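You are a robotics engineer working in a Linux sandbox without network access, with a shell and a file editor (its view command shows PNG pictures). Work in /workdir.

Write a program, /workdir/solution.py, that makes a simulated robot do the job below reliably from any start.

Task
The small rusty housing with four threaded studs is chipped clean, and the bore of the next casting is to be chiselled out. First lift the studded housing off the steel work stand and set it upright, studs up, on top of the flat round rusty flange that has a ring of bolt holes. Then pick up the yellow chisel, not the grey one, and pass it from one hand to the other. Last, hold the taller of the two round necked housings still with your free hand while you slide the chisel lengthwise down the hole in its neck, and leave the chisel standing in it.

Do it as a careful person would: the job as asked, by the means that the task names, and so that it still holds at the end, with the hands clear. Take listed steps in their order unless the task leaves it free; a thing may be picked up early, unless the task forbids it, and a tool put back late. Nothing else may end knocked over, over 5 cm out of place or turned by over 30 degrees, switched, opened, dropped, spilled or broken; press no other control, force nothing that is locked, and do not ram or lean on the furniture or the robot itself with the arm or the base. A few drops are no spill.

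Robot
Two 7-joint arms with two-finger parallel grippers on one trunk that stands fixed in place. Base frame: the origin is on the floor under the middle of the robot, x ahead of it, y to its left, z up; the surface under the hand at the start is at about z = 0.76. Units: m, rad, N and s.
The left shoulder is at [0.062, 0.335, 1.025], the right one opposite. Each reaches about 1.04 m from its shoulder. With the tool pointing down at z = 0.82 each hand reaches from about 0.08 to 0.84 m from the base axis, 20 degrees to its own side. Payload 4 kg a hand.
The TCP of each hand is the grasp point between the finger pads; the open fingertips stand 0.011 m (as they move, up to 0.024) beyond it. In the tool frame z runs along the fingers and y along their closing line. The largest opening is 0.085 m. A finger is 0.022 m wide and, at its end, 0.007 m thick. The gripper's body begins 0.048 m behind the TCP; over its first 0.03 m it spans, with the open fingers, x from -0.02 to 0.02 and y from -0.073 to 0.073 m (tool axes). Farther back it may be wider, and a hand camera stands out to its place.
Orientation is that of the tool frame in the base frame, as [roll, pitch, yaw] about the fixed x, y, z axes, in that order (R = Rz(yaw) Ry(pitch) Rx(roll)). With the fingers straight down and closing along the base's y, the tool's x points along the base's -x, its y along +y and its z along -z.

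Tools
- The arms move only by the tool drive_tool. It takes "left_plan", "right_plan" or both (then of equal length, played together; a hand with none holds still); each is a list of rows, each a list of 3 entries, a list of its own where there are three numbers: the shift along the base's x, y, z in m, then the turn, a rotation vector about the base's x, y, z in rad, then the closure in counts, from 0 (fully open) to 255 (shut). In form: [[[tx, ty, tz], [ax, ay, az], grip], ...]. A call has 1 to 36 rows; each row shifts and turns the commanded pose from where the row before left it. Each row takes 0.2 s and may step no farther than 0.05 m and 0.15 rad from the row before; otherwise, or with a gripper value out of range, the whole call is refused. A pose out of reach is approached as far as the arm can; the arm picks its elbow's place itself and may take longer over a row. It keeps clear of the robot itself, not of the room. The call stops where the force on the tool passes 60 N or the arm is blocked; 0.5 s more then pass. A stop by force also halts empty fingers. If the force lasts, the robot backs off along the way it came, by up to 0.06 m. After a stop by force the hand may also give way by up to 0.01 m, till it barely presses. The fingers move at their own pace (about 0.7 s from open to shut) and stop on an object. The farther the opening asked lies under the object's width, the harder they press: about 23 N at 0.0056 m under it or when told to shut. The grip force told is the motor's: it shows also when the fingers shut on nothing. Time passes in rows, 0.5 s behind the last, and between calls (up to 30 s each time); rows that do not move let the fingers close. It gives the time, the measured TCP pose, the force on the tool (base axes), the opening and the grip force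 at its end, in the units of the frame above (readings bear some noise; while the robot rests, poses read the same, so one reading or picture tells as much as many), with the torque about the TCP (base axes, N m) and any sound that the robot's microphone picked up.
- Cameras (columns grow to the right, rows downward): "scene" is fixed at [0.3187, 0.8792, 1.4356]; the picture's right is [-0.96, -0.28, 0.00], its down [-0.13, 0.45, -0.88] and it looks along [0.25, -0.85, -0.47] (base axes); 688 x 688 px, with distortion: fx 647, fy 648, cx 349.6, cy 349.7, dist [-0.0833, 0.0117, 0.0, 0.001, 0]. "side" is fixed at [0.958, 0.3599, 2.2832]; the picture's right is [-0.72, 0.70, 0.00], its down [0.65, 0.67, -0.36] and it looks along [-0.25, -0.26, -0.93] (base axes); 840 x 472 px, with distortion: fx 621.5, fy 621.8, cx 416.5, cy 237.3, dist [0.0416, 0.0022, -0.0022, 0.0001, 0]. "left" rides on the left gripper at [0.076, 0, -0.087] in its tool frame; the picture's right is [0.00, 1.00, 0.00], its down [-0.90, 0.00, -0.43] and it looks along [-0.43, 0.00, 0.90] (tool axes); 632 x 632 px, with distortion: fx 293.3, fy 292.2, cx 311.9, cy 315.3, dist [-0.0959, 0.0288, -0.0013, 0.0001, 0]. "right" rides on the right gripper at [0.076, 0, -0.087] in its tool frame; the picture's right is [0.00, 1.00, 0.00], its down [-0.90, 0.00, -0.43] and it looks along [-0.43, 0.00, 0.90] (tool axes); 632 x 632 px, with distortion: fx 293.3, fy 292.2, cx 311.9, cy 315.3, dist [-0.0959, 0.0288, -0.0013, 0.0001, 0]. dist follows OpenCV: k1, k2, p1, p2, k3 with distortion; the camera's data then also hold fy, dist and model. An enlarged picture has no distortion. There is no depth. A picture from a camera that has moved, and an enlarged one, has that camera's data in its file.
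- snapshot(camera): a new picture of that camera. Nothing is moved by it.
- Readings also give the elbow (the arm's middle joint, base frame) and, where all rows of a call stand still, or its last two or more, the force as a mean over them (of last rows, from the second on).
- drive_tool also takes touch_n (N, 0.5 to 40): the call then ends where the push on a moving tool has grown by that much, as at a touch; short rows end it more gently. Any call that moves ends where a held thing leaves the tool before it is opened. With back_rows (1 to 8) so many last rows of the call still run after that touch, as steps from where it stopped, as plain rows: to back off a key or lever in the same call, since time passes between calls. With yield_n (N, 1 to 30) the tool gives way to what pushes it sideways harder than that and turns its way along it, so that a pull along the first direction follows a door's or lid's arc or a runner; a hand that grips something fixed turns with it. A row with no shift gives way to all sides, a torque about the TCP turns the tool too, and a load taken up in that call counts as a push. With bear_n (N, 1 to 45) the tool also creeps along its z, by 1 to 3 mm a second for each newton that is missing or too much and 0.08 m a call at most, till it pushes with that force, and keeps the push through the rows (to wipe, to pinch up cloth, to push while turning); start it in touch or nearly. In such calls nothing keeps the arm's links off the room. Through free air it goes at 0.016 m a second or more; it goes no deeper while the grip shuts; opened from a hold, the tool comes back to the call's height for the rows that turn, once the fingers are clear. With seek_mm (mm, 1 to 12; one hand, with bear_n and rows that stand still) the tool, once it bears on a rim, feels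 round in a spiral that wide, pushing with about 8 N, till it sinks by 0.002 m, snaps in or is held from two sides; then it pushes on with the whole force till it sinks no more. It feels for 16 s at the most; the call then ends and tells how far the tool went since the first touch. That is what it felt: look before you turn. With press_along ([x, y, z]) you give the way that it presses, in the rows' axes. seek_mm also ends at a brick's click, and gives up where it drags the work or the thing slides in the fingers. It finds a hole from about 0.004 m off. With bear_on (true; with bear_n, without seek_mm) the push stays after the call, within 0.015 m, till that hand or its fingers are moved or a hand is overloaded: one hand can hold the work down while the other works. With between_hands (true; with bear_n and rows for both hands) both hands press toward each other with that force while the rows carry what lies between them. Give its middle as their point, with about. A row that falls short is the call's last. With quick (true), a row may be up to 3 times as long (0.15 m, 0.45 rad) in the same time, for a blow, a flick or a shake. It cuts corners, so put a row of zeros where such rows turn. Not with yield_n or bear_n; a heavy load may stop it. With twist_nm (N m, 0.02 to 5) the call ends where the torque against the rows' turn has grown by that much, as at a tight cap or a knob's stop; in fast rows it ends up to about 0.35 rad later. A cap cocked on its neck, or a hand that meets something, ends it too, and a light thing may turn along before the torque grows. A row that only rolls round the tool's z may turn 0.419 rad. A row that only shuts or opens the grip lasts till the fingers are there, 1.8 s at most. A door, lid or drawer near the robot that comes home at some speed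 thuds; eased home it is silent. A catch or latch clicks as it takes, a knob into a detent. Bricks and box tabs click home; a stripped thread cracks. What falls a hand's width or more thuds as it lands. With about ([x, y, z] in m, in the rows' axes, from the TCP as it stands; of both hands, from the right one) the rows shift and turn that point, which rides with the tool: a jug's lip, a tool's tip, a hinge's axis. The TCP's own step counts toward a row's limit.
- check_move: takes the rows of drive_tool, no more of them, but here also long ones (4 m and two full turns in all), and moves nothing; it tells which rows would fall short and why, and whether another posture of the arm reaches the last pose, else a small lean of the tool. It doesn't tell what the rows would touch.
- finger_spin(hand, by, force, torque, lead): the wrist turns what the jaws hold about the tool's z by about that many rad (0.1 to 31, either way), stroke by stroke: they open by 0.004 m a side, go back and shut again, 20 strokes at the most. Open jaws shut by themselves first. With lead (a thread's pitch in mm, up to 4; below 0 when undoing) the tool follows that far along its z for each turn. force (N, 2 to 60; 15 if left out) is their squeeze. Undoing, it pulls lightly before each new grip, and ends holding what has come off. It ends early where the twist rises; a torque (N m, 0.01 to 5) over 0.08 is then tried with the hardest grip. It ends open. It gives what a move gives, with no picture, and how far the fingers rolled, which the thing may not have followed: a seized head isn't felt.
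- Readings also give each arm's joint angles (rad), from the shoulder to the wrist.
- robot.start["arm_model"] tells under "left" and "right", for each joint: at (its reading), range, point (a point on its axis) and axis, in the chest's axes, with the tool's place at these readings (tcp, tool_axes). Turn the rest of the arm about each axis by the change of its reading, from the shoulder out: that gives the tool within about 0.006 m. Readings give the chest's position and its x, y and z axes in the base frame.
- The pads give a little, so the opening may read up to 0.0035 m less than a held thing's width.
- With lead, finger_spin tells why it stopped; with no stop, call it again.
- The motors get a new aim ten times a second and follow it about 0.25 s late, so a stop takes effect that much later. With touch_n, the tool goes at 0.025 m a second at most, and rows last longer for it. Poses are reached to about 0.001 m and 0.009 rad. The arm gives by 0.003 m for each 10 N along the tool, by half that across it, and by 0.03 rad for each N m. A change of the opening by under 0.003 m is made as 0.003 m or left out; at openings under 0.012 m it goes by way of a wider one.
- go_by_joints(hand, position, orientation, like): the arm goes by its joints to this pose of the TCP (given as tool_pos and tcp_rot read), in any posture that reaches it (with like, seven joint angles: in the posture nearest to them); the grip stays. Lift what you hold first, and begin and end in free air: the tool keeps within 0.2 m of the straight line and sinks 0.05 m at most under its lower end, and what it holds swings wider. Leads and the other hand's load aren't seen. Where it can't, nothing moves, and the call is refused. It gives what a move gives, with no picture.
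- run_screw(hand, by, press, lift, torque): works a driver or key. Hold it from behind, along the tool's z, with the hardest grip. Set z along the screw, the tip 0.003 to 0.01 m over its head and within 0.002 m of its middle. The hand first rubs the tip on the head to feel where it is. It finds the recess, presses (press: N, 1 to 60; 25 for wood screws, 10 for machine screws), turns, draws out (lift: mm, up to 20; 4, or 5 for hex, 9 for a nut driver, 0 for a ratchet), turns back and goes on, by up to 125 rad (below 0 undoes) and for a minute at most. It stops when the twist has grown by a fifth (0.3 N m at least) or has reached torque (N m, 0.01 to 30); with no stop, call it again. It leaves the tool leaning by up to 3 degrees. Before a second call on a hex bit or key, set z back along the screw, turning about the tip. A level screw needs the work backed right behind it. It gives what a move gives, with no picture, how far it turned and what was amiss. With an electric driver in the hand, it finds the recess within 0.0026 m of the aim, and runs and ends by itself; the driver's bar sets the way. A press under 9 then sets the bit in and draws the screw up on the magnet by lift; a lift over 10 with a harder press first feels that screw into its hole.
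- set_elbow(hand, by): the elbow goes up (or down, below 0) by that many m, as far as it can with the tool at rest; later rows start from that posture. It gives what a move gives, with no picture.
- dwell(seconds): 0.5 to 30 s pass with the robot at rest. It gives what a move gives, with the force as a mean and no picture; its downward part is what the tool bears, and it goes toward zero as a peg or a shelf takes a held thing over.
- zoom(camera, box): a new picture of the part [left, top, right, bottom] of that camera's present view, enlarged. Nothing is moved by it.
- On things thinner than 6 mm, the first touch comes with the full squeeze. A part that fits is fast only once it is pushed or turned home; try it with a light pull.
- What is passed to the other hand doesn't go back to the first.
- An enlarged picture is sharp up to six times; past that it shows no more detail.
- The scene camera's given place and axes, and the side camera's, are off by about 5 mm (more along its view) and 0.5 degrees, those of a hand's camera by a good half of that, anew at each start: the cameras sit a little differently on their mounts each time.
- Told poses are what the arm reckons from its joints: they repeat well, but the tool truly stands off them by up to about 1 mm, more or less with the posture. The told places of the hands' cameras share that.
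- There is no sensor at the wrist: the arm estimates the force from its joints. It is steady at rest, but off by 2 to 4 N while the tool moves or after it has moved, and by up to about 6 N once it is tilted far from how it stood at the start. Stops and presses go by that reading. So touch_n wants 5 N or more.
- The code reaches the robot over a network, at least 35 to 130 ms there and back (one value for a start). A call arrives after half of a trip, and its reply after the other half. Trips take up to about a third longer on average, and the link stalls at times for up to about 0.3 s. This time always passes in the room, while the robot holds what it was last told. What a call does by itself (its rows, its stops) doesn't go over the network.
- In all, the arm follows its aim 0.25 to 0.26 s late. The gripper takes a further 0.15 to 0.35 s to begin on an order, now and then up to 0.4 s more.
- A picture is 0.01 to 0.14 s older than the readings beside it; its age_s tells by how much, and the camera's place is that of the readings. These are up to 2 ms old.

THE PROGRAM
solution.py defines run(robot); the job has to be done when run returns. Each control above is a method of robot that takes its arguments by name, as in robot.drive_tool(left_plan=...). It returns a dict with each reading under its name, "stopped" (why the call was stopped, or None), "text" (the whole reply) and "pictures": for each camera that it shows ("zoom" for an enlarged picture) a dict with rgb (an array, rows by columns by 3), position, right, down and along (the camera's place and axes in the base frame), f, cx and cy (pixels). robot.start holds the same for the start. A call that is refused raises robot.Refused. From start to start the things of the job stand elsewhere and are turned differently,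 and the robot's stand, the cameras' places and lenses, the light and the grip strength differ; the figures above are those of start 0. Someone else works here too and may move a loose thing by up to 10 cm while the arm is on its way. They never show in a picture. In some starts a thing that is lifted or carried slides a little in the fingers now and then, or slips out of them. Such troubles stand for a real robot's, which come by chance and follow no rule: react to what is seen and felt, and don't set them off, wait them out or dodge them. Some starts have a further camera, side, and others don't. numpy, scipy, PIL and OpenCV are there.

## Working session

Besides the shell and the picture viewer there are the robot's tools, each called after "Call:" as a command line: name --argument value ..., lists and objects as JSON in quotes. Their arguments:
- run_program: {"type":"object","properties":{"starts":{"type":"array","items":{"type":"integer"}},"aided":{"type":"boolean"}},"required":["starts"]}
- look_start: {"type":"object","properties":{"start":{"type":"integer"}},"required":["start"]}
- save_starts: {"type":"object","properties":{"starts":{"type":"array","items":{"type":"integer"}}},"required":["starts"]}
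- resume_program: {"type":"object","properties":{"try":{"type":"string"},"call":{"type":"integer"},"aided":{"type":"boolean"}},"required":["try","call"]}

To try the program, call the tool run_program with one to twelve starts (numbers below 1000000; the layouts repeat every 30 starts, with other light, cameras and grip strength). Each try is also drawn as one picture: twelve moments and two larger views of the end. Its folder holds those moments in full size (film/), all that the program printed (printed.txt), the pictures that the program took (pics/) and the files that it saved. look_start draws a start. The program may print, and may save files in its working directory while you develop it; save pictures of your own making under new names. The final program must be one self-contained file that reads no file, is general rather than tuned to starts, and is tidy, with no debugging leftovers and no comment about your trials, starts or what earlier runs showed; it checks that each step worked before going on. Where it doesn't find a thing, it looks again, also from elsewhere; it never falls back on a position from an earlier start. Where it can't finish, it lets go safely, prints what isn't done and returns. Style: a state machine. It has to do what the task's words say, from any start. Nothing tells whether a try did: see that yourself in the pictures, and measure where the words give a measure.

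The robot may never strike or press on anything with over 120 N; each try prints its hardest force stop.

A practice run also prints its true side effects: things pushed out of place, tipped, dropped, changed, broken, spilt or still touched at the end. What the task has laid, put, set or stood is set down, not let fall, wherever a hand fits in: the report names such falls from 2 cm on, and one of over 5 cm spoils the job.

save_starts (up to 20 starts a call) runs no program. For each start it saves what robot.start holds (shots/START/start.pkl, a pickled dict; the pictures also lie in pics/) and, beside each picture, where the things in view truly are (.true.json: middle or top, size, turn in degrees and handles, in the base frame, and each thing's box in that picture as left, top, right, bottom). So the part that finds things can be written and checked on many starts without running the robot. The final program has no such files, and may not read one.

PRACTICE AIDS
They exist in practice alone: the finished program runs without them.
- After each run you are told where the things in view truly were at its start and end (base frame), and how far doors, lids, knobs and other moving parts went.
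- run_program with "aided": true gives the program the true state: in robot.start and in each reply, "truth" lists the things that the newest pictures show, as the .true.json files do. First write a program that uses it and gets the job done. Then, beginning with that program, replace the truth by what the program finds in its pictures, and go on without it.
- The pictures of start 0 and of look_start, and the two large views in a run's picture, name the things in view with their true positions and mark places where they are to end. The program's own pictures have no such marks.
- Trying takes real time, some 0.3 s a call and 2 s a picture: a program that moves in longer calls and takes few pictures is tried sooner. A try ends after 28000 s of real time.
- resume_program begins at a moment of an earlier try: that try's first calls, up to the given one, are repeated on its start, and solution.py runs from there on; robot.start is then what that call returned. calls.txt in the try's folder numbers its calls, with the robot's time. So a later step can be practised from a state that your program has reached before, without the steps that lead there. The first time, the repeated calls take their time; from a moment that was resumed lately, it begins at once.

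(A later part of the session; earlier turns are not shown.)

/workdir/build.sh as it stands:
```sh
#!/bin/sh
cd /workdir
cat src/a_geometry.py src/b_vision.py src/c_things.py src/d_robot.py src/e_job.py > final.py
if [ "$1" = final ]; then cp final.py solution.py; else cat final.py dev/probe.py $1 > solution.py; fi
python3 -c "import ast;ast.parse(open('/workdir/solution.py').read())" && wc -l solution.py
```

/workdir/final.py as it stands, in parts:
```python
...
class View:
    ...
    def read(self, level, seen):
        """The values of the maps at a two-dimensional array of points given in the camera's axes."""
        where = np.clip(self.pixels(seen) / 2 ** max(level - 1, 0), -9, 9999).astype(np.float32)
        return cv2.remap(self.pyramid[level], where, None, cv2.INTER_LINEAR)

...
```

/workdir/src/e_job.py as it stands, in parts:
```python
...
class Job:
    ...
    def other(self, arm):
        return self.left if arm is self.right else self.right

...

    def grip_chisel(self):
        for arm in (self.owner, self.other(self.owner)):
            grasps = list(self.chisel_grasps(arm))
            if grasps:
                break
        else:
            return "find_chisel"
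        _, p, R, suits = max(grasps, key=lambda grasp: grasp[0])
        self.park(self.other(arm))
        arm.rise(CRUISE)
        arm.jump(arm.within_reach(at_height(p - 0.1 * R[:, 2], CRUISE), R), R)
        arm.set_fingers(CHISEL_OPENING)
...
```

Call:
run_program --starts '[33,34,51,54,45,47,50,53]' --aided true

```text
start 33: the program ran to its end; ended at 253 s after 107 calls; force stops 0; side effects: none; picture: runs/025_start33/film.png
truly, at the start (base frame, m): studded suction housing middle [0.872, 0.003, 1.022], turned -87.0 degrees; adapter flange middle [0.693, -0.461, 0.775], turned -82.0 degrees; yellow cold chisel middle [0.48, -0.324, 0.771], turned -7.0 degrees; tall bearing housing middle [0.744, 0.313, 0.819], turned -65.0 degrees; tall housing bush top [0.744, 0.313, 0.76], turned -90.0 degrees
truly, at the end (base frame, m): studded suction housing middle [0.696, -0.459, 0.827], turned -166.0 degrees; adapter flange middle [0.693, -0.461, 0.775], turned -82.0 degrees; yellow cold chisel middle [0.748, 0.318, 0.858], turned -137.0 degrees; tall bearing housing middle [0.742, 0.314, 0.819], turned -65.0 degrees; scale flake middle [0.806, 0.132, 0.967], turned -70.0 degrees; short bearing housing middle [0.605, 0.361, 0.794], turned -43.0 degrees; scale flake middle [0.848, 0.138, 0.967], turned 20.0 degrees; steel work stand middle [0.87, 0.042, 0.892], turned -75.0 degrees; rust flake middle [0.551, 0.619, 0.762], turned 103.0 degrees; rust flake middle [1.013, 0.264, 0.762], turned 87.0 degrees
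truly, parts that move: lattice gate turns from 32 (shut) to -35 (open) degrees: 0 at the start, 0 to 0 on the way, 0 at the end; slatted gate leaf turns from 0 (shut) to 170 (open) degrees: 0 at the start, 0 to 0 on the way, 0 at the end
252.5 The job is done.
repeats {'grip_chisel': 2}

start 34: the program ran to its end; ended at 237 s after 113 calls; force stops 0; side effects: none; picture: runs/025_start34/film.png
truly, at the start (base frame, m): studded suction housing middle [0.872, 0.003, 1.022], turned -87.0 degrees; adapter flange middle [0.693, -0.461, 0.775], turned -82.0 degrees; yellow cold chisel middle [0.564, -0.242, 0.771], turned 172.0 degrees; tall bearing housing middle [0.744, 0.313, 0.819], turned -65.0 degrees; tall housing bush top [0.744, 0.313, 0.76], turned -90.0 degrees
truly, at the end (base frame, m): studded suction housing middle [0.694, -0.46, 0.827], turned -141.0 degrees; adapter flange middle [0.693, -0.461, 0.775], turned -82.0 degrees; yellow cold chisel middle [0.737, 0.308, 0.858], turned 42.0 degrees; tall bearing housing middle [0.742, 0.313, 0.819], turned -65.0 degrees; tall housing bush top [0.742, 0.313, 0.76], turned -90.0 degrees; scale flake middle [0.806, 0.132, 0.967], turned -70.0 degrees; short bearing housing middle [0.605, 0.361, 0.794], turned -43.0 degrees; scale flake middle [0.848, 0.138, 0.967], turned 20.0 degrees; steel work stand middle [0.87, 0.042, 0.892], turned -75.0 degrees; rust flake middle [0.551, 0.619, 0.762], turned 103.0 degrees; rust flake middle [1.013, 0.264, 0.762], turned 87.0 degrees
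truly, parts that move: lattice gate turns from 32 (shut) to -35 (open) degrees: 0 at the start, 0 to 0 on the way, 0 at the end; slatted gate leaf turns from 0 (shut) to 170 (open) degrees: 0 at the start, 0 to 0 on the way, 0 at the end
137.3 raise_chisel: the chisel slipped out of the right hand
236.6 The job is done.
repeats {'grip_chisel': 2, 'raise_chisel': 2}

start 51: the program ran to its end; ended at 465 s after 202 calls; force stops 0; side effects: none; picture: runs/025_start51/film.png
truly, at the start (base frame, m): studded suction housing middle [0.873, 0.053, 1.022], turned -87.0 degrees; adapter flange middle [0.693, -0.411, 0.775], turned -82.0 degrees; yellow cold chisel middle [0.507, -0.259, 0.771], turned -1.0 degrees; tall bearing housing middle [0.744, 0.363, 0.819], turned -65.0 degrees; tall housing bush top [0.744, 0.363, 0.76], turned -90.0 degrees
truly, at the end (base frame, m): studded suction housing middle [0.698, -0.415, 0.827], turned -140.0 degrees; adapter flange middle [0.693, -0.411, 0.775], turned -82.0 degrees; yellow cold chisel middle [0.741, 0.365, 0.858], turned -136.0 degrees; tall bearing housing middle [0.742, 0.363, 0.819], turned -68.0 degrees; short bearing housing middle [0.605, 0.411, 0.794], turned -43.0 degrees; scale flake middle [0.848, 0.188, 0.967], turned 20.0 degrees; steel work stand middle [0.87, 0.092, 0.892], turned -75.0 degrees; rust flake middle [0.672, 0.089, 0.761], turned 178.0 degrees; rust flake middle [0.551, 0.669, 0.762], turned 103.0 degrees; rust flake middle [0.714, 0.056, 0.761], turned -90.0 degrees; rust flake middle [0.681, 0.022, 0.761], turned -23.0 degrees; rust flake middle [1.013, 0.314, 0.762], turned 87.0 degrees
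truly, parts that move: lattice gate turns from 32 (shut) to -35 (open) degrees: 0 at the start, 0 to 0 on the way, 0 at the end; slatted gate leaf turns from 0 (shut) to 170 (open) degrees: 0 at the start, 0 to 0 on the way, 0 at the end
130.7 grip_chisel: the chisel slipped out of the right hand
173.9 grip_chisel: the chisel slipped out of the right hand
218.3 raise_chisel: the chisel slipped out of the right hand
297.3 hold_casting: the chisel slipped out of the left hand
373.0 move_chisel_clear: the chisel slipped out of the left hand
464.5 The job is done.
repeats {'grip_chisel': 6, 'recover': 5, 'find_chisel': 5, 'raise_chisel': 3, 'inspect_chisel': 2, 'hold_casting': 2}

start 54: the program ran to its end; ended at 202 s after 92 calls; force stops 0; side effects: none; picture: runs/025_start54/film.png
truly, at the start (base frame, m): studded suction housing middle [0.873, 0.103, 1.022], turned -87.0 degrees; adapter flange middle [0.693, -0.361, 0.775], turned -82.0 degrees; yellow cold chisel middle [0.576, -0.165, 0.771], turned -137.0 degrees; tall bearing housing middle [0.744, 0.413, 0.819], turned -65.0 degrees; tall housing bush top [0.744, 0.413, 0.76], turned -90.0 degrees
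truly, at the end (base frame, m): studded suction housing middle [0.696, -0.361, 0.827], turned -151.0 degrees; adapter flange middle [0.693, -0.361, 0.775], turned -82.0 degrees; yellow cold chisel middle [0.738, 0.407, 0.858], turned 49.0 degrees; tall bearing housing middle [0.742, 0.412, 0.819], turned -69.0 degrees; scale flake middle [0.806, 0.232, 0.967], turned -70.0 degrees; scale flake middle [0.848, 0.238, 0.967], turned 20.0 degrees; short bearing housing middle [0.605, 0.461, 0.794], turned -43.0 degrees; steel work stand middle [0.87, 0.142, 0.892], turned -75.0 degrees; rust flake middle [0.551, 0.719, 0.762], turned 103.0 degrees; rust flake middle [0.737, 0.789, 0.762], turned -163.0 degrees; rust flake middle [1.013, 0.364, 0.762], turned 87.0 degrees
truly, parts that move: lattice gate turns from 32 (shut) to -35 (open) degrees: 0 at the start, 0 to 0 on the way, 0 at the end; slatted gate leaf turns from 0 (shut) to 170 (open) degrees: 0 at the start, 0 to 0 on the way, 0 at the end
201.1 The job is done.

start 45: the program ran to its end; ended at 199 s after 92 calls; force stops 0; side effects: none; picture: runs/025_start45/film.png
truly, at the start (base frame, m): studded suction housing middle [0.873, 0.103, 1.022], turned -87.0 degrees; adapter flange middle [0.693, -0.361, 0.775], turned -82.0 degrees; yellow cold chisel middle [0.634, -0.106, 0.771], turned -72.0 degrees; tall bearing housing middle [0.744, 0.413, 0.819], turned -65.0 degrees; tall housing bush top [0.744, 0.413, 0.76], turned -90.0 degrees
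truly, at the end (base frame, m): studded suction housing middle [0.701, -0.36, 0.827], turned -146.0 degrees; adapter flange middle [0.693, -0.361, 0.775], turned -82.0 degrees; yellow cold chisel middle [0.736, 0.408, 0.858], turned 47.0 degrees; tall bearing housing middle [0.742, 0.413, 0.819], turned -68.0 degrees; tall housing bush top [0.742, 0.413, 0.76], turned -93.0 degrees; scale flake middle [0.806, 0.232, 0.967], turned -70.0 degrees; scale flake middle [0.848, 0.238, 0.967], turned 20.0 degrees; short bearing housing middle [0.605, 0.461, 0.794], turned -43.0 degrees; steel work stand middle [0.87, 0.142, 0.892], turned -75.0 degrees; rust flake middle [0.551, 0.719, 0.762], turned 103.0 degrees; rust flake middle [1.013, 0.364, 0.762], turned 87.0 degrees
truly, parts that move: lattice gate turns from 32 (shut) to -35 (open) degrees: 0 at the start, 0 to 0 on the way, 0 at the end; slatted gate leaf turns from 0 (shut) to 170 (open) degrees: 0 at the start, 0 to 0 on the way, 0 at the end
199.2 The job is done.

start 47: the program ran to its end; ended at 295 s after 148 calls; force stops 0; side effects: none; picture: runs/025_start47/film.png
truly, at the start (base frame, m): studded suction housing middle [0.872, 0.003, 1.022], turned -87.0 degrees; adapter flange middle [0.693, -0.461, 0.775], turned -82.0 degrees; yellow cold chisel middle [0.505, -0.431, 0.771], turned 66.0 degrees; tall bearing housing middle [0.744, 0.314, 0.819], turned -65.0 degrees; tall housing bush top [0.744, 0.314, 0.76], turned -90.0 degrees
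truly, at the end (base frame, m): studded suction housing middle [0.694, -0.467, 0.827], turned -156.0 degrees; adapter flange middle [0.693, -0.461, 0.775], turned -82.0 degrees; yellow cold chisel middle [0.748, 0.317, 0.858], turned -137.0 degrees; tall bearing housing middle [0.742, 0.314, 0.819], turned -65.0 degrees; tall housing bush top [0.742, 0.314, 0.76], turned -90.0 degrees; scale flake middle [0.806, 0.132, 0.967], turned -70.0 degrees; short bearing housing middle [0.605, 0.361, 0.794], turned -43.0 degrees; scale flake middle [0.848, 0.138, 0.967], turned 20.0 degrees; steel work stand middle [0.87, 0.042, 0.892], turned -75.0 degrees; rust flake middle [0.551, 0.619, 0.762], turned 103.0 degrees; rust flake middle [1.013, 0.264, 0.762], turned 87.0 degrees
truly, parts that move: lattice gate turns from 32 (shut) to -35 (open) degrees: 0 at the start, 0 to 0 on the way, 0 at the end; slatted gate leaf turns from 0 (shut) to 170 (open) degrees: 0 at the start, 0 to 0 on the way, 0 at the end
142.6 raise_chisel: the chisel slipped out of the right hand
171.9 grip_chisel: the chisel slipped out of the right hand
201.1 grip_chisel: the chisel slipped out of the right hand
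294.5 The job is done.
repeats {'grip_chisel': 4, 'raise_chisel': 2, 'recover': 3, 'find_chisel': 3}

start 50: the program ran to its end; ended at 214 s after 92 calls; force stops 0; side effects: none; picture: runs/025_start50/film.png
truly, at the start (base frame, m): studded suction housing middle [0.873, 0.103, 1.022], turned -87.0 degrees; adapter flange middle [0.693, -0.361, 0.775], turned -82.0 degrees; yellow cold chisel middle [0.46, 0.032, 0.771], turned -43.0 degrees; tall bearing housing middle [0.744, 0.413, 0.819], turned -65.0 degrees; tall housing bush top [0.744, 0.413, 0.76], turned -90.0 degrees
truly, at the end (base frame, m): studded suction housing middle [0.695, -0.359, 0.827], turned -150.0 degrees; adapter flange middle [0.693, -0.361, 0.775], turned -82.0 degrees; yellow cold chisel middle [0.747, 0.417, 0.858], turned -132.0 degrees; tall bearing housing middle [0.742, 0.412, 0.819], turned -69.0 degrees; tall housing bush top [0.742, 0.412, 0.76], turned -94.0 degrees; scale flake middle [0.806, 0.232, 0.967], turned -70.0 degrees; short bearing housing middle [0.605, 0.461, 0.794], turned -43.0 degrees; scale flake middle [0.848, 0.238, 0.967], turned 20.0 degrees; steel work stand middle [0.87, 0.142, 0.892], turned -75.0 degrees; rust flake middle [0.551, 0.719, 0.762], turned 103.0 degrees; rust flake middle [1.013, 0.364, 0.762], turned 87.0 degrees
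truly, parts that move: lattice gate turns from 32 (shut) to -35 (open) degrees: 0 at the start, 0 to 0 on the way, 0 at the end; slatted gate leaf turns from 0 (shut) to 170 (open) degrees: 0 at the start, 0 to 0 on the way, 0 at the end
213.8 The job is done.

start 53: the program ran to its end; ended at 244 s after 106 calls; force stops 0; side effects: none; picture: runs/025_start53/film.png
truly, at the start (base frame, m): studded suction housing middle [0.872, 0.003, 1.022], turned -87.0 degrees; adapter flange middle [0.693, -0.461, 0.775], turned -82.0 degrees; yellow cold chisel middle [0.534, -0.074, 0.771], turned 28.0 degrees; tall bearing housing middle [0.744, 0.313, 0.819], turned -65.0 degrees; tall housing bush top [0.744, 0.313, 0.76], turned -90.0 degrees
truly, at the end (base frame, m): studded suction housing middle [0.697, -0.462, 0.827], turned -150.0 degrees; adapter flange middle [0.693, -0.461, 0.775], turned -82.0 degrees; yellow cold chisel middle [0.737, 0.307, 0.858], turned 43.0 degrees; tall bearing housing middle [0.742, 0.312, 0.819], turned -66.0 degrees; tall housing bush top [0.742, 0.312, 0.76], turned -91.0 degrees; scale flake middle [0.806, 0.132, 0.967], turned -70.0 degrees; short bearing housing middle [0.605, 0.361, 0.794], turned -43.0 degrees; scale flake middle [0.848, 0.138, 0.967], turned 20.0 degrees; steel work stand middle [0.87, 0.042, 0.892], turned -75.0 degrees; rust flake middle [0.551, 0.619, 0.762], turned 103.0 degrees; rust flake middle [1.013, 0.264, 0.762], turned 87.0 degrees
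truly, parts that move: lattice gate turns from 32 (shut) to -35 (open) degrees: 0 at the start, 0 to 0 on the way, 0 at the end; slatted gate leaf turns from 0 (shut) to 170 (open) degrees: 0 at the start, 0 to 0 on the way, 0 at the end
243.9 The job is done.
repeats {'grip_chisel': 2}
```

View /workdir/runs/025_start51/film.png

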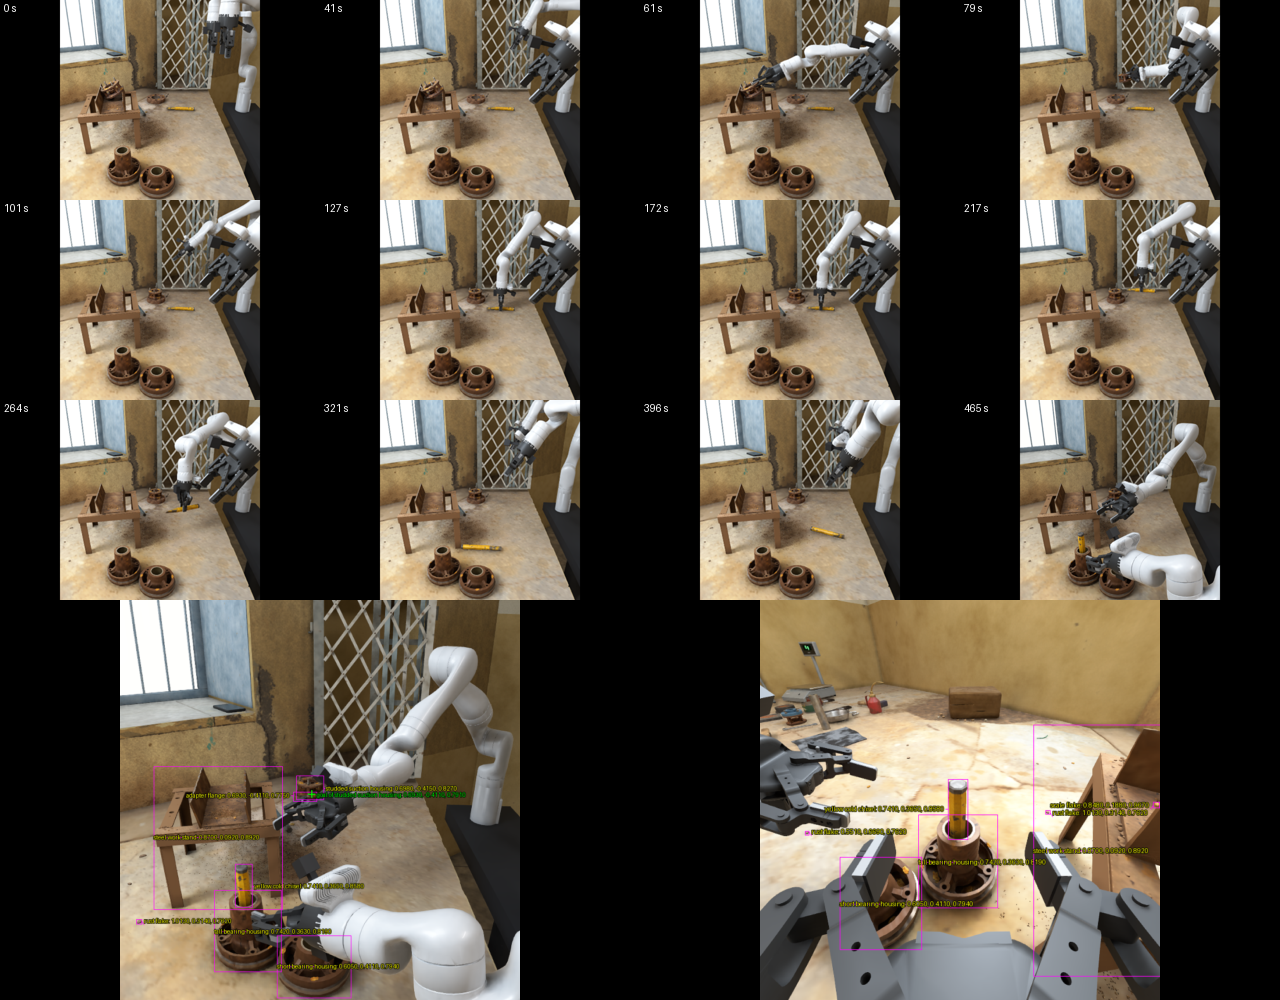

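```bash
cd /workdir && for s in 33 34 51 54 45 47 50 53; do echo "== $s"; grep -E "OUT-OF|HEARD|blocked|refus" runs/025_start$s/log.txt | sed -E 's/ q\[[^]]*\]//; s/ e\[[^]]*\]//' | cut -c1-200; done; ./lg 025_start51 'hold_casting' 110
```

```text
== 33
== 34
#56 137.3 drive[18] right [0.506, 0.036, 0.928] F[-1.2, -0.8, -0.6] w0.0  HEARD : thud
== 51
#91 218.3 drive[10] right [0.505, -0.153, 0.92] F[0.9, -0.9, 0.9] w0.0  HEARD : thud
#124 297.3 drive[14] left [0.6, 0.234, 1.086] F[-1.6, -1.1, 0.5] w0.0  HEARD : thud
== 54
== 45
== 47
== 50
== 53
== hold_casting
#123 295.3 drive[3] left [0.532,0.062,1.087] F[-0.8,-0.8,-3.0] w0.0216  
#124 297.3 drive[14] left [0.6,0.234,1.086] F[-1.6,-1.1,0.5] w0.0  HEARD : thud
stopped in ro stopped in row 7 (left hand): the held thing left the tool; the commanded p
PRINT hold_casting: the chisel slipped out of the left hand
== recover
#125 298.7 drive[1] left [0.6,0.234,1.086] F[-1.8,-1.5,1.4] w0.0248  
#126 300.2 drive[5] left [0.537,0.295,1.136] F[1.3,-2.0,2.3] w0.0248  
#127 301.4 drive[1] right [0.488,0.018,0.947] F[0.4,0.9,-0.7] w0.0851  
#128 302.9 drive[4] right [0.555,0.006,0.948] F[0.0,1.3,-0.9] w0.0851  
#129 304.2 drive[4] right [0.555,0.007,1.1] F[0.1,0.9,0.2] w0.0851  
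== find_chisel
#130 311.9 go_by right [0.437,-0.368,1.167] F[0.6,1.7,-0.1] w0.0851  
#131 313.8 drive[1] left [0.538,0.295,1.135] F[-1.4,-0.9,1.6] w0.0851  
#132 320.6 go_by left [0.495,0.15,1.129] F[-2.0,-0.4,2.4] w0.0851  
#134 325.8 go_by left [0.53,0.35,1.129] F[-0.7,-2.2,0.3] w0.0851  
   find_standing_chisel -> None | true [0.605,0.191,0.771] y-179.0 t0 
   find_flat_chisel -> [0.607 0.195 0.771] z[-1.   -0.02  0.  ] s3.84 | true [0.605,0.191,0.771] y-179.0 t0 
   find_propped_chisel -> [0.607 0.195 0.773] z[-1.   -0.02  0.  ] s3.85 | true [0.605,0.191,0.771] y-179.0 t0 
   find_loose_chisel -> [0.607 0.195 0.771] z[-1.   -0.02  0.  ] s3.84 | true [0.605,0.191,0.771] y-179.0 t0 
#136 332.1 go_by left [0.575,0.318,1.132] F[-2.6,-0.9,0.3] w0.0851  
#138 335.9 go_by left [0.579,0.085,1.136] F[-1.1,-2.2,1.7] w0.0851  
   find_flat_chisel -> [0.606 0.194 0.771] z[-1.   -0.02  0.  ] s4.17 | true [0.605,0.191,0.771] y-179.0 t0 
   find_propped_chisel -> [0.606 0.194 0.772] z[-1.   -0.01  0.01] s4.17 | true [0.605,0.191,0.771] y-179.0 t0 
   find_loose_chisel -> [0.606 0.194 0.771] z[-1.   -0.02  0.  ] s4.17 | true [0.605,0.191,0.771] y-179.0 t0 
== grip_chisel
#140 355.7 go_by left [0.606,0.194,1.1] F[-2.0,-3.3,0.3] w0.0851  
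#141 357.1 drive[1] left [0.606,0.194,1.1] F[-2.1,-3.1,0.2] w0.0445  
#142 358.8 drive[6] left [0.607,0.195,0.876] F[-2.6,-1.9,1.7] w0.0445  
   refind_chisel -> [0.611 0.191 0.771] z[-1. -0. -0.] s3.73 | true [0.605,0.191,0.771] y-179.0 t0 
#144 360.5 drive[3] left [0.612,0.192,0.826] F[-1.5,-2.0,1.2] w0.0445  
#145 362.8 drive[9] touch left [0.61,0.192,0.785] F[-2.2,-1.8,2.2] w0.0445  
   refind_chisel -> [0.608 0.191 0.771] z[-1.  0.  0.] s3.16 | true [0.605,0.191,0.771] y-179.0 t0 
   chisel_still_there -> True | true [0.605,0.191,0.771] y-179.0 t0 
#147 365.0 drive[1] left [0.61,0.191,0.785] F[-2.2,-2.8,2.0] w0.0221  
#148 368.3 drive[13] left [0.568,0.347,0.885] F[-0.7,-2.3,-4.6] w0.0221  
#149 369.1 drive[1] left [0.568,0.347,0.919] F[-1.8,-0.8,-4.2] w0.0221  
== move_chisel_clear
#150 371.4 drive[9] left [0.502,0.088,0.921] F[-0.1,-0.7,-2.2] w0.0221  
#151 373.0 go_by left [0.501,0.088,0.924] F[-1.6,-1.9,0.1] w0.0  stopped (left hand): the held thing left the tool; the commanded pose is no
PRINT move_chisel_clear: the chisel slipped out of the left hand
== recover
#152 374.2 drive[1] left [0.501,0.088,0.924] F[-1.3,-1.6,0.9] w0.0248  
#153 375.9 drive[6] left [0.501,0.088,1.024] F[-1.1,-2.3,-0.7] w0.0248  
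#154 376.9 drive[2] left [0.501,0.088,1.101] F[-0.9,-1.6,-0.2] w0.0248  
== find_chisel
#155 378.6 drive[1] left [0.501,0.088,1.1] F[-2.5,-1.8,-0.9] w0.0848  
#156 390.0 go_by left [0.375,0.043,1.129] F[-1.9,-2.2,1.0] w0.0848  
#158 395.7 go_by left [0.472,0.22,1.129] F[-1.3,-2.3,1.0] w0.0848  
   find_standing_chisel -> None | true [0.475,0.049,0.772] y155.0 t90 
   find_flat_chisel -> [0.478 0.051 0.771] z[-0.91  0.42 -0.  ] s3.79 | true [0.475,0.049,0.772] y155.0 t90 
   find_propped_chisel -> None | true [0.475,0.049,0.772] y155.0 t90 
   find_loose_chisel -> [0.478 0.051 0.771] z[-0.91  0.42 -0.  ] s3.79 | true [0.475,0.049,0.772] y155.0 t90 
== grip_chisel
#160 400.9 go_by left [0.486,0.056,1.1] F[-0.7,-0.6,2.0] w0.0848  
#161 402.3 drive[1] left [0.486,0.056,1.1] F[-1.0,-0.6,2.2] w0.0445  
#162 404.0 drive[6] left [0.545,0.021,0.875] F[-0.2,0.0,1.9] w0.0445  
   refind_chisel -> [0.47  0.052 0.771] z[-0.91  0.41 -0.  ] s3.53 | true [0.475,0.049,0.772] y155.0 t90 
#164 405.7 drive[3] left [0.524,0.027,0.827] F[-0.2,-0.8,0.2] w0.0445  
#165 408.1 drive[9] touch left [0.515,0.032,0.788] F[-0.7,-1.4,1.5] w0.0445  
   refind_chisel -> [0.468 0.053 0.771] z[-0.91  0.42 -0.  ] s3.18 | true [0.475,0.049,0.772] y155.0 t90 
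   chisel_still_there -> True | true [0.475,0.049,0.772] y155.0 t90 
#167 410.4 drive[1] left [0.515,0.032,0.788] F[-2.0,-3.1,0.5] w0.0216  
#168 411.6 drive[2] left [0.515,0.032,0.809] F[-1.7,0.9,-4.4] w0.0216  
#169 412.7 drive[3] left [0.515,0.033,0.919] F[0.2,-1.1,-5.1] w0.0216  
== raise_chisel
#170 413.7 drive[2] left [0.502,0.088,0.92] F[-0.1,0.0,-4.8] w0.0216  
#171 415.6 go_by left [0.502,0.089,0.92] F[0.5,-1.3,-4.3] w0.0216  
#172 419.2 drive[15] left [0.519,0.072,0.996] F[-0.1,-0.5,-3.9] w0.0216  
== inspect_chisel
#173 420.0 drive[1] right [0.437,-0.368,1.167] F[-0.1,1.4,-0.7] w0.0851  
#174 425.5 go_by right [0.453,-0.018,1.057] F[0.7,-0.6,0.2] w0.0851  
   sight_chisel -> True held [(([0.532,0.058,0.95 ]),([ 0.06,-0.06,-1.  ]),'in tool',([-0.04 ,-0.   , 0.031]),([-0.94, 0.  , 0.34]))] | true [0.532,0.058,0.953] y-47.0 t90
== hold_casting
#177 427.3 drive[3] left [0.518,0.072,1.07] F[-0.6,-1.8,-3.1] w0.0216  
#178 430.8 drive[14] left [0.669,0.44,1.068] F[-0.6,-1.2,-3.3] w0.0216  
#179 431.5 drive[1] right [0.453,-0.018,1.057] F[-0.4,-0.6,0.9] w0.0851  
#180 434.2 drive[10] right [0.67,0.293,0.997] F[-0.3,-1.1,0.4] w0.0851  
   find_mouths -> [0.744 0.365 0.879] z[0. 0. 1.] s2.64 | true [0.744,0.363,0.819] y-65.0 t0 
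   sight_chisel -> True held [(([0.68 ,0.429,1.02 ]),([-0.  , 0.01,-1.  ]),'in tool',([-0.039,-0.   , 0.032]),([-0.94, 0.  , 0.33]))] | true [0.679,0.429,1.023] y139.0 t90
#182 436.3 drive[6] right [0.705,0.326,0.908] F[-1.3,1.0,1.8] w0.0851  
#183 437.4 drive[3] right [0.708,0.329,0.858] F[0.6,0.8,1.3] w0.0851  
   find_mouths -> [0.743 0.364 0.879] z[0. 0. 1.] s2.53 | true [0.744,0.363,0.819] y-65.0 t0 
#185 440.1 drive[10] touch right [0.741,0.36,0.857] F[-0.8,0.7,1.2] w0.0851  
#186 442.0 drive[1] right [0.741,0.361,0.858] F[0.8,2.1,0.9] w0.0637  
== insert_chisel
   find_mouths -> [0.743 0.363 0.879] z[0. 0. 1.] s2.23 | true [0.743,0.363,0.819] y-65.0 t0 
#188 443.7 drive[5] left [0.731,0.374,1.069] F[-0.3,-0.7,-4.5] w0.0216  
#189 445.9 drive[5] touch left [0.731,0.376,1.031] F[1.0,-2.0,-3.3] w0.0216  
   chisel_beside_mouth -> False held [(([0.743,0.364,0.984]),([ 0., 0.,-1.]),'in tool',([-0.039,-0.   , 0.032]),([-0.94, 0.  , 0.33]))] | true [0.742,0.364,0.986] y136.0 t90
#191 451.2 drive[23] touch left [0.73,0.376,0.92] F[-0.9,-2.4,-1.5] w0.0216  
   chisel_beside_mouth -> False held [(([0.742,0.364,0.873]),([ 0., 0.,-1.]),'in tool',([-0.039,-0.   , 0.032]),([-0.94, 0.  , 0.33]))] | true [0.742,0.365,0.875] y144.0 t90
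== let_go
#193 454.4 drive[21] touch left [0.73,0.376,0.903] F[0.2,-2.1,0.6] w0.0216  TOUCH13
#194 456.0 drive[21] touch left [0.73,0.376,0.903] F[-0.2,-2.2,1.1] w0.0216  TOUCH4
#195 457.3 drive[1] left [0.73,0.376,0.903] F[-0.1,-1.9,2.4] w0.0499  
#196 459.1 drive[6] left [0.65,0.456,0.944] F[0.0,-2.1,1.1] w0.0499  
#197 460.2 drive[1] right [0.74,0.361,0.858] F[-0.5,1.3,0.6] w0.0848  
#198 461.4 drive[3] right [0.705,0.326,0.858] F[-0.5,-0.2,0.8] w0.0848  
#199 463.1 drive[5] right [0.66,0.279,0.988] F[-1.2,-0.6,1.0] w0.0848  
== check_chisel
#200 464.5 drive[1] left [0.65,0.456,0.943] F[0.9,-1.7,2.3] w0.0851  
PRINT The job is done.
```

```bash
cd /workdir && python3 - <<'E'
p='src/e_job.py'; s=open(p).read()
old='''    def grip_chisel(self):
        for arm in (self.owner, self.other(self.owner)):
'''
new='''    def grip_chisel(self):
        """Before the pass the left hand may fetch what the right one cannot; after it the chisel never goes back."""
        for arm in (self.right, self.left) if self.owner is self.right else (self.left,):
'''
assert old in s; open(p,'w').write(s.replace(old,new))
E
./build.sh
```

```text
1475 solution.py
```

Call:
run_program --starts '[60,61,62,63,64,65,66,67,68,69]' --aided true

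```text
start 60: the program ran to its end; ended at 780 s after 348 calls; force stops 0; side effects: none; picture: runs/026_start60/film.png
truly, at the start (base frame, m): studded suction housing middle [0.873, 0.053, 1.022], turned -87.0 degrees; adapter flange middle [0.693, -0.411, 0.775], turned -82.0 degrees; yellow cold chisel middle [0.443, -0.293, 0.771], turned -104.0 degrees; tall bearing housing middle [0.744, 0.363, 0.819], turned -65.0 degrees; tall housing bush top [0.744, 0.363, 0.76], turned -90.0 degrees
truly, at the end (base frame, m): studded suction housing middle [0.703, -0.411, 0.827], turned -142.0 degrees; adapter flange middle [0.693, -0.411, 0.775], turned -82.0 degrees; yellow cold chisel middle [0.741, 0.37, 0.858], turned -45.0 degrees; tall bearing housing middle [0.744, 0.363, 0.819], turned -66.0 degrees; short bearing housing middle [0.604, 0.413, 0.794], turned -43.0 degrees; scale flake middle [0.848, 0.188, 0.967], turned 20.0 degrees; steel work stand middle [0.87, 0.092, 0.892], turned -75.0 degrees; rust flake middle [0.551, 0.669, 0.762], turned 103.0 degrees; rust flake middle [1.013, 0.314, 0.762], turned 87.0 degrees
truly, parts that move: lattice gate turns from 32 (shut) to -35 (open) degrees: 0 at the start, 0 to 0 on the way, 0 at the end; slatted gate leaf turns from 0 (shut) to 170 (open) degrees: 0 at the start, 0 to 0 on the way, 0 at the end
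162.1 hold_casting: the chisel slipped out of the left hand
232.8 grip_chisel: the chisel slipped out of the left hand
270.9 raise_chisel: the chisel slipped out of the left hand
304.8 grip_chisel: the chisel slipped out of the left hand
341.5 grip_chisel: the chisel slipped out of the left hand
385.4 raise_chisel: the chisel slipped out of the left hand
449.2 grip_chisel: the chisel slipped out of the left hand
480.7 grip_chisel: the chisel slipped out of the left hand
531.4 hold_casting: the chisel slipped out of the left hand
605.1 hold_casting: the chisel slipped out of the left hand
780.0 The job is done.
repeats {'grip_chisel': 13, 'raise_chisel': 6, 'inspect_chisel': 4, 'hold_casting': 4, 'recover': 10, 'find_chisel': 11}

start 61: the program ran to its end; ended at 245 s after 107 calls; force stops 0; side effects: none; picture: runs/026_start61/film.png
truly, at the start (base frame, m): studded suction housing middle [0.873, 0.053, 1.022], turned -87.0 degrees; adapter flange middle [0.693, -0.411, 0.775], turned -82.0 degrees; yellow cold chisel middle [0.465, -0.378, 0.771], turned -3.0 degrees; tall bearing housing middle [0.744, 0.363, 0.819], turned -65.0 degrees; tall housing bush top [0.744, 0.363, 0.76], turned -90.0 degrees
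truly, at the end (base frame, m): studded suction housing middle [0.695, -0.41, 0.827], turned -151.0 degrees; adapter flange middle [0.693, -0.411, 0.775], turned -82.0 degrees; yellow cold chisel middle [0.748, 0.367, 0.858], turned -134.0 degrees; tall bearing housing middle [0.743, 0.362, 0.819], turned -67.0 degrees; scale flake middle [0.806, 0.182, 0.967], turned -70.0 degrees; scale flake middle [0.848, 0.188, 0.967], turned 20.0 degrees; short bearing housing middle [0.605, 0.411, 0.794], turned -43.0 degrees; steel work stand middle [0.87, 0.092, 0.892], turned -75.0 degrees; rust flake middle [0.551, 0.669, 0.762], turned 103.0 degrees; rust flake middle [1.013, 0.314, 0.762], turned 87.0 degrees
truly, parts that move: lattice gate turns from 32 (shut) to -35 (open) degrees: 0 at the start, 0 to 0 on the way, 0 at the end; slatted gate leaf turns from 0 (shut) to 170 (open) degrees: 0 at the start, 0 to 0 on the way, 0 at the end
244.6 The job is done.
repeats {'grip_chisel': 2}

start 62: the program ran to its end; ended at 216 s after 111 calls; force stops 0; side effects: none; picture: runs/026_start62/film.png
truly, at the start (base frame, m): studded suction housing middle [0.872, 0.003, 1.022], turned -87.0 degrees; adapter flange middle [0.693, -0.461, 0.775], turned -82.0 degrees; yellow cold chisel middle [0.493, -0.44, 0.771], turned 176.0 degrees; tall bearing housing middle [0.744, 0.313, 0.819], turned -65.0 degrees; tall housing bush top [0.744, 0.313, 0.76], turned -90.0 degrees
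truly, at the end (base frame, m): studded suction housing middle [0.699, -0.46, 0.827], turned -150.0 degrees; adapter flange middle [0.693, -0.461, 0.775], turned -82.0 degrees; yellow cold chisel middle [0.747, 0.318, 0.858], turned -91.0 degrees; tall bearing housing middle [0.742, 0.312, 0.819], turned -65.0 degrees; scale flake middle [0.806, 0.132, 0.967], turned -70.0 degrees; short bearing housing middle [0.605, 0.361, 0.794], turned -43.0 degrees; scale flake middle [0.848, 0.138, 0.967], turned 20.0 degrees; steel work stand middle [0.87, 0.042, 0.892], turned -75.0 degrees; rust flake middle [0.551, 0.619, 0.762], turned 103.0 degrees; rust flake middle [1.013, 0.264, 0.762], turned 87.0 degrees
truly, parts that move: lattice gate turns from 32 (shut) to -35 (open) degrees: 0 at the start, 0 to 0 on the way, 0 at the end; slatted gate leaf turns from 0 (shut) to 170 (open) degrees: 0 at the start, 0 to 0 on the way, 0 at the end
123.7 raise_chisel: the chisel slipped out of the right hand
215.4 The job is done.
repeats {'grip_chisel': 2, 'raise_chisel': 2}

start 63: the program ran to its end; ended at 243 s after 107 calls; force stops 0; side effects: none; picture: runs/026_start63/film.png
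truly, at the start (base frame, m): studded suction housing middle [0.872, 0.003, 1.022], turned -87.0 degrees; adapter flange middle [0.693, -0.461, 0.775], turned -82.0 degrees; yellow cold chisel middle [0.48, -0.324, 0.771], turned -7.0 degrees; tall bearing housing middle [0.744, 0.313, 0.819], turned -65.0 degrees; tall housing bush top [0.744, 0.313, 0.76], turned -90.0 degrees
truly, at the end (base frame, m): studded suction housing middle [0.698, -0.462, 0.827], turned -165.0 degrees; adapter flange middle [0.693, -0.461, 0.775], turned -82.0 degrees; yellow cold chisel middle [0.743, 0.314, 0.858], turned -136.0 degrees; tall bearing housing middle [0.744, 0.312, 0.819], turned -65.0 degrees; scale flake middle [0.806, 0.132, 0.967], turned -70.0 degrees; short bearing housing middle [0.605, 0.361, 0.794], turned -43.0 degrees; scale flake middle [0.848, 0.138, 0.967], turned 20.0 degrees; steel work stand middle [0.87, 0.042, 0.892], turned -75.0 degrees; rust flake middle [0.551, 0.619, 0.762], turned 103.0 degrees; rust flake middle [1.013, 0.264, 0.762], turned 87.0 degrees
truly, parts that move: lattice gate turns from 32 (shut) to -35 (open) degrees: 0 at the start, 0 to 0 on the way, 0 at the end; slatted gate leaf turns from 0 (shut) to 170 (open) degrees: 0 at the start, 0 to 0 on the way, 0 at the end
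242.5 The job is done.
repeats {'grip_chisel': 2}

start 64: the program ran to its end; ended at 189 s after 92 calls; force stops 0; side effects: none; picture: runs/026_start64/film.png
truly, at the start (base frame, m): studded suction housing middle [0.872, 0.003, 1.022], turned -87.0 degrees; adapter flange middle [0.693, -0.461, 0.775], turned -82.0 degrees; yellow cold chisel middle [0.564, -0.242, 0.771], turned 172.0 degrees; tall bearing housing middle [0.744, 0.313, 0.819], turned -65.0 degrees; tall housing bush top [0.744, 0.313, 0.76], turned -90.0 degrees
truly, at the end (base frame, m): studded suction housing middle [0.692, -0.461, 0.827], turned -140.0 degrees; adapter flange middle [0.693, -0.461, 0.775], turned -82.0 degrees; yellow cold chisel middle [0.738, 0.308, 0.857], turned 41.0 degrees; tall bearing housing middle [0.742, 0.314, 0.819], turned -65.0 degrees; tall housing bush top [0.742, 0.314, 0.76], turned -90.0 degrees; scale flake middle [0.806, 0.132, 0.967], turned -70.0 degrees; short bearing housing middle [0.605, 0.361, 0.794], turned -43.0 degrees; scale flake middle [0.848, 0.138, 0.967], turned 20.0 degrees; steel work stand middle [0.87, 0.042, 0.892], turned -75.0 degrees; rust flake middle [0.551, 0.619, 0.762], turned 103.0 degrees; rust flake middle [1.013, 0.264, 0.762], turned 87.0 degrees
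truly, parts that move: lattice gate turns from 32 (shut) to -35 (open) degrees: 0 at the start, 0 to 0 on the way, 0 at the end; slatted gate leaf turns from 0 (shut) to 170 (open) degrees: 0 at the start, 0 to 0 on the way, 0 at the end
189.0 The job is done.

start 65: the program ran to its end; ended at 200 s after 92 calls; force stops 0; side effects: none; picture: runs/026_start65/film.png
truly, at the start (base frame, m): studded suction housing middle [0.873, 0.053, 1.022], turned -87.0 degrees; adapter flange middle [0.693, -0.411, 0.775], turned -82.0 degrees; yellow cold chisel middle [0.512, -0.052, 0.771], turned 168.0 degrees; tall bearing housing middle [0.744, 0.363, 0.819], turned -65.0 degrees; tall housing bush top [0.744, 0.363, 0.76], turned -90.0 degrees
truly, at the end (base frame, m): studded suction housing middle [0.697, -0.409, 0.827], turned -151.0 degrees; adapter flange middle [0.693, -0.411, 0.775], turned -82.0 degrees; yellow cold chisel middle [0.748, 0.368, 0.858], turned -134.0 degrees; tall bearing housing middle [0.742, 0.363, 0.819], turned -66.0 degrees; tall housing bush top [0.742, 0.363, 0.76], turned -91.0 degrees; scale flake middle [0.806, 0.182, 0.967], turned -70.0 degrees; short bearing housing middle [0.605, 0.411, 0.794], turned -43.0 degrees; scale flake middle [0.848, 0.188, 0.967], turned 20.0 degrees; steel work stand middle [0.87, 0.092, 0.892], turned -75.0 degrees; rust flake middle [0.551, 0.669, 0.762], turned 103.0 degrees; rust flake middle [0.737, 0.739, 0.762], turned -163.0 degrees; rust flake middle [1.013, 0.314, 0.762], turned 87.0 degrees
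truly, parts that move: lattice gate turns from 32 (shut) to -35 (open) degrees: 0 at the start, 0 to 0 on the way, 0 at the end; slatted gate leaf turns from 0 (shut) to 170 (open) degrees: 0 at the start, 0 to 0 on the way, 0 at the end
200.0 The job is done.

start 66: the program ran to its end; ended at 186 s after 92 calls; force stops 0; side effects: none; picture: runs/026_start66/film.png
truly, at the start (base frame, m): studded suction housing middle [0.872, 0.003, 1.022], turned -87.0 degrees; adapter flange middle [0.693, -0.461, 0.775], turned -82.0 degrees; yellow cold chisel middle [0.537, -0.222, 0.771], turned 179.0 degrees; tall bearing housing middle [0.744, 0.313, 0.819], turned -65.0 degrees; tall housing bush top [0.744, 0.313, 0.76], turned -90.0 degrees
truly, at the end (base frame, m): studded suction housing middle [0.697, -0.46, 0.827], turned -150.0 degrees; adapter flange middle [0.693, -0.461, 0.775], turned -82.0 degrees; yellow cold chisel middle [0.743, 0.312, 0.858], turned 42.0 degrees; tall bearing housing middle [0.742, 0.312, 0.819], turned -65.0 degrees; tall housing bush top [0.742, 0.312, 0.76], turned -90.0 degrees; scale flake middle [0.806, 0.132, 0.967], turned -70.0 degrees; short bearing housing middle [0.605, 0.361, 0.794], turned -43.0 degrees; scale flake middle [0.848, 0.138, 0.967], turned 20.0 degrees; steel work stand middle [0.87, 0.042, 0.892], turned -75.0 degrees; rust flake middle [0.551, 0.619, 0.762], turned 103.0 degrees; rust flake middle [1.013, 0.264, 0.762], turned 87.0 degrees
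truly, parts that move: lattice gate turns from 32 (shut) to -35 (open) degrees: 0 at the start, 0 to 0 on the way, 0 at the end; slatted gate leaf turns from 0 (shut) to 170 (open) degrees: 0 at the start, 0 to 0 on the way, 0 at the end
186.2 The job is done.

start 67: the program ran to its end; ended at 196 s after 92 calls; force stops 0; side effects: none; picture: runs/026_start67/film.png
truly, at the start (base frame, m): studded suction housing middle [0.873, 0.103, 1.022], turned -87.0 degrees; adapter flange middle [0.693, -0.361, 0.775], turned -82.0 degrees; yellow cold chisel middle [0.425, -0.169, 0.771], turned -116.0 degrees; tall bearing housing middle [0.744, 0.413, 0.819], turned -65.0 degrees; tall housing bush top [0.744, 0.413, 0.76], turned -90.0 degrees
truly, at the end (base frame, m): studded suction housing middle [0.704, -0.364, 0.827], turned -147.0 degrees; adapter flange middle [0.693, -0.361, 0.775], turned -82.0 degrees; yellow cold chisel middle [0.745, 0.412, 0.858], turned 46.0 degrees; tall bearing housing middle [0.742, 0.412, 0.819], turned -69.0 degrees; tall housing bush top [0.742, 0.412, 0.76], turned -94.0 degrees; scale flake middle [0.806, 0.232, 0.967], turned -70.0 degrees; scale flake middle [0.848, 0.238, 0.967], turned 20.0 degrees; short bearing housing middle [0.605, 0.461, 0.794], turned -43.0 degrees; steel work stand middle [0.87, 0.142, 0.892], turned -75.0 degrees; rust flake middle [0.551, 0.719, 0.762], turned 103.0 degrees; rust flake middle [1.013, 0.364, 0.762], turned 87.0 degrees
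truly, parts that move: lattice gate turns from 32 (shut) to -35 (open) degrees: 0 at the start, 0 to 0 on the way, 0 at the end; slatted gate leaf turns from 0 (shut) to 170 (open) degrees: 0 at the start, 0 to 0 on the way, 0 at the end
196.1 The job is done.

start 68: the program ran to its end; ended at 238 s after 107 calls; force stops 0; side effects: none; picture: runs/026_start68/film.png
truly, at the start (base frame, m): studded suction housing middle [0.873, 0.053, 1.022], turned -87.0 degrees; adapter flange middle [0.693, -0.411, 0.775], turned -82.0 degrees; yellow cold chisel middle [0.493, -0.124, 0.771], turned 1.0 degrees; tall bearing housing middle [0.744, 0.363, 0.819], turned -65.0 degrees; tall housing bush top [0.744, 0.363, 0.76], turned -90.0 degrees
truly, at the end (base frame, m): studded suction housing middle [0.696, -0.413, 0.827], turned -150.0 degrees; adapter flange middle [0.693, -0.411, 0.775], turned -82.0 degrees; yellow cold chisel middle [0.737, 0.358, 0.857], turned 45.0 degrees; tall bearing housing middle [0.742, 0.363, 0.819], turned -66.0 degrees; tall housing bush top [0.742, 0.363, 0.76], turned -91.0 degrees; scale flake middle [0.806, 0.182, 0.967], turned -70.0 degrees; scale flake middle [0.848, 0.188, 0.967], turned 20.0 degrees; short bearing housing middle [0.605, 0.411, 0.794], turned -43.0 degrees; steel work stand middle [0.87, 0.092, 0.892], turned -75.0 degrees; rust flake middle [0.551, 0.669, 0.762], turned 103.0 degrees; rust flake middle [1.013, 0.314, 0.762], turned 87.0 degrees
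truly, parts that move: lattice gate turns from 32 (shut) to -35 (open) degrees: 0 at the start, 0 to 0 on the way, 0 at the end; slatted gate leaf turns from 0 (shut) to 170 (open) degrees: 0 at the start, 0 to 0 on the way, 0 at the end
237.8 The job is done.
repeats {'grip_chisel': 2}

start 69: the program ran to its end; ended at 258 s after 131 calls; force stops 0; side effects: none; picture: runs/026_start69/film.png
truly, at the start (base frame, m): studded suction housing middle [0.922, 0.003, 1.022], turned -87.0 degrees; adapter flange middle [0.743, -0.461, 0.775], turned -82.0 degrees; yellow cold chisel middle [0.635, -0.084, 0.771], turned 104.0 degrees; tall bearing housing middle [0.794, 0.313, 0.819], turned -65.0 degrees; tall housing bush top [0.794, 0.313, 0.76], turned -90.0 degrees
truly, at the end (base frame, m): studded suction housing middle [0.751, -0.46, 0.827], turned -146.0 degrees; adapter flange middle [0.743, -0.461, 0.775], turned -82.0 degrees; yellow cold chisel middle [0.797, 0.318, 0.857], turned -94.0 degrees; tall bearing housing middle [0.792, 0.313, 0.819], turned -64.0 degrees; tall housing bush top [0.792, 0.313, 0.76], turned -89.0 degrees; scale flake middle [0.856, 0.132, 0.967], turned -70.0 degrees; short bearing housing middle [0.655, 0.361, 0.794], turned -43.0 degrees; scale flake middle [0.898, 0.138, 0.967], turned 20.0 degrees; steel work stand middle [0.92, 0.042, 0.892], turned -75.0 degrees; rust flake middle [0.601, 0.619, 0.762], turned 103.0 degrees; rust flake middle [1.063, 0.264, 0.762], turned 87.0 degrees
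truly, parts that move: lattice gate turns from 32 (shut) to -35 (open) degrees: 0 at the start, 0 to 0 on the way, 0 at the end; slatted gate leaf turns from 0 (shut) to 170 (open) degrees: 0 at the start, 0 to 0 on the way, 0 at the end
132.7 raise_chisel: the chisel slipped out of the right hand
161.7 grip_chisel: the chisel slipped out of the right hand
257.4 The job is done.
repeats {'grip_chisel': 3, 'raise_chisel': 2, 'recover': 2, 'find_chisel': 2}
```

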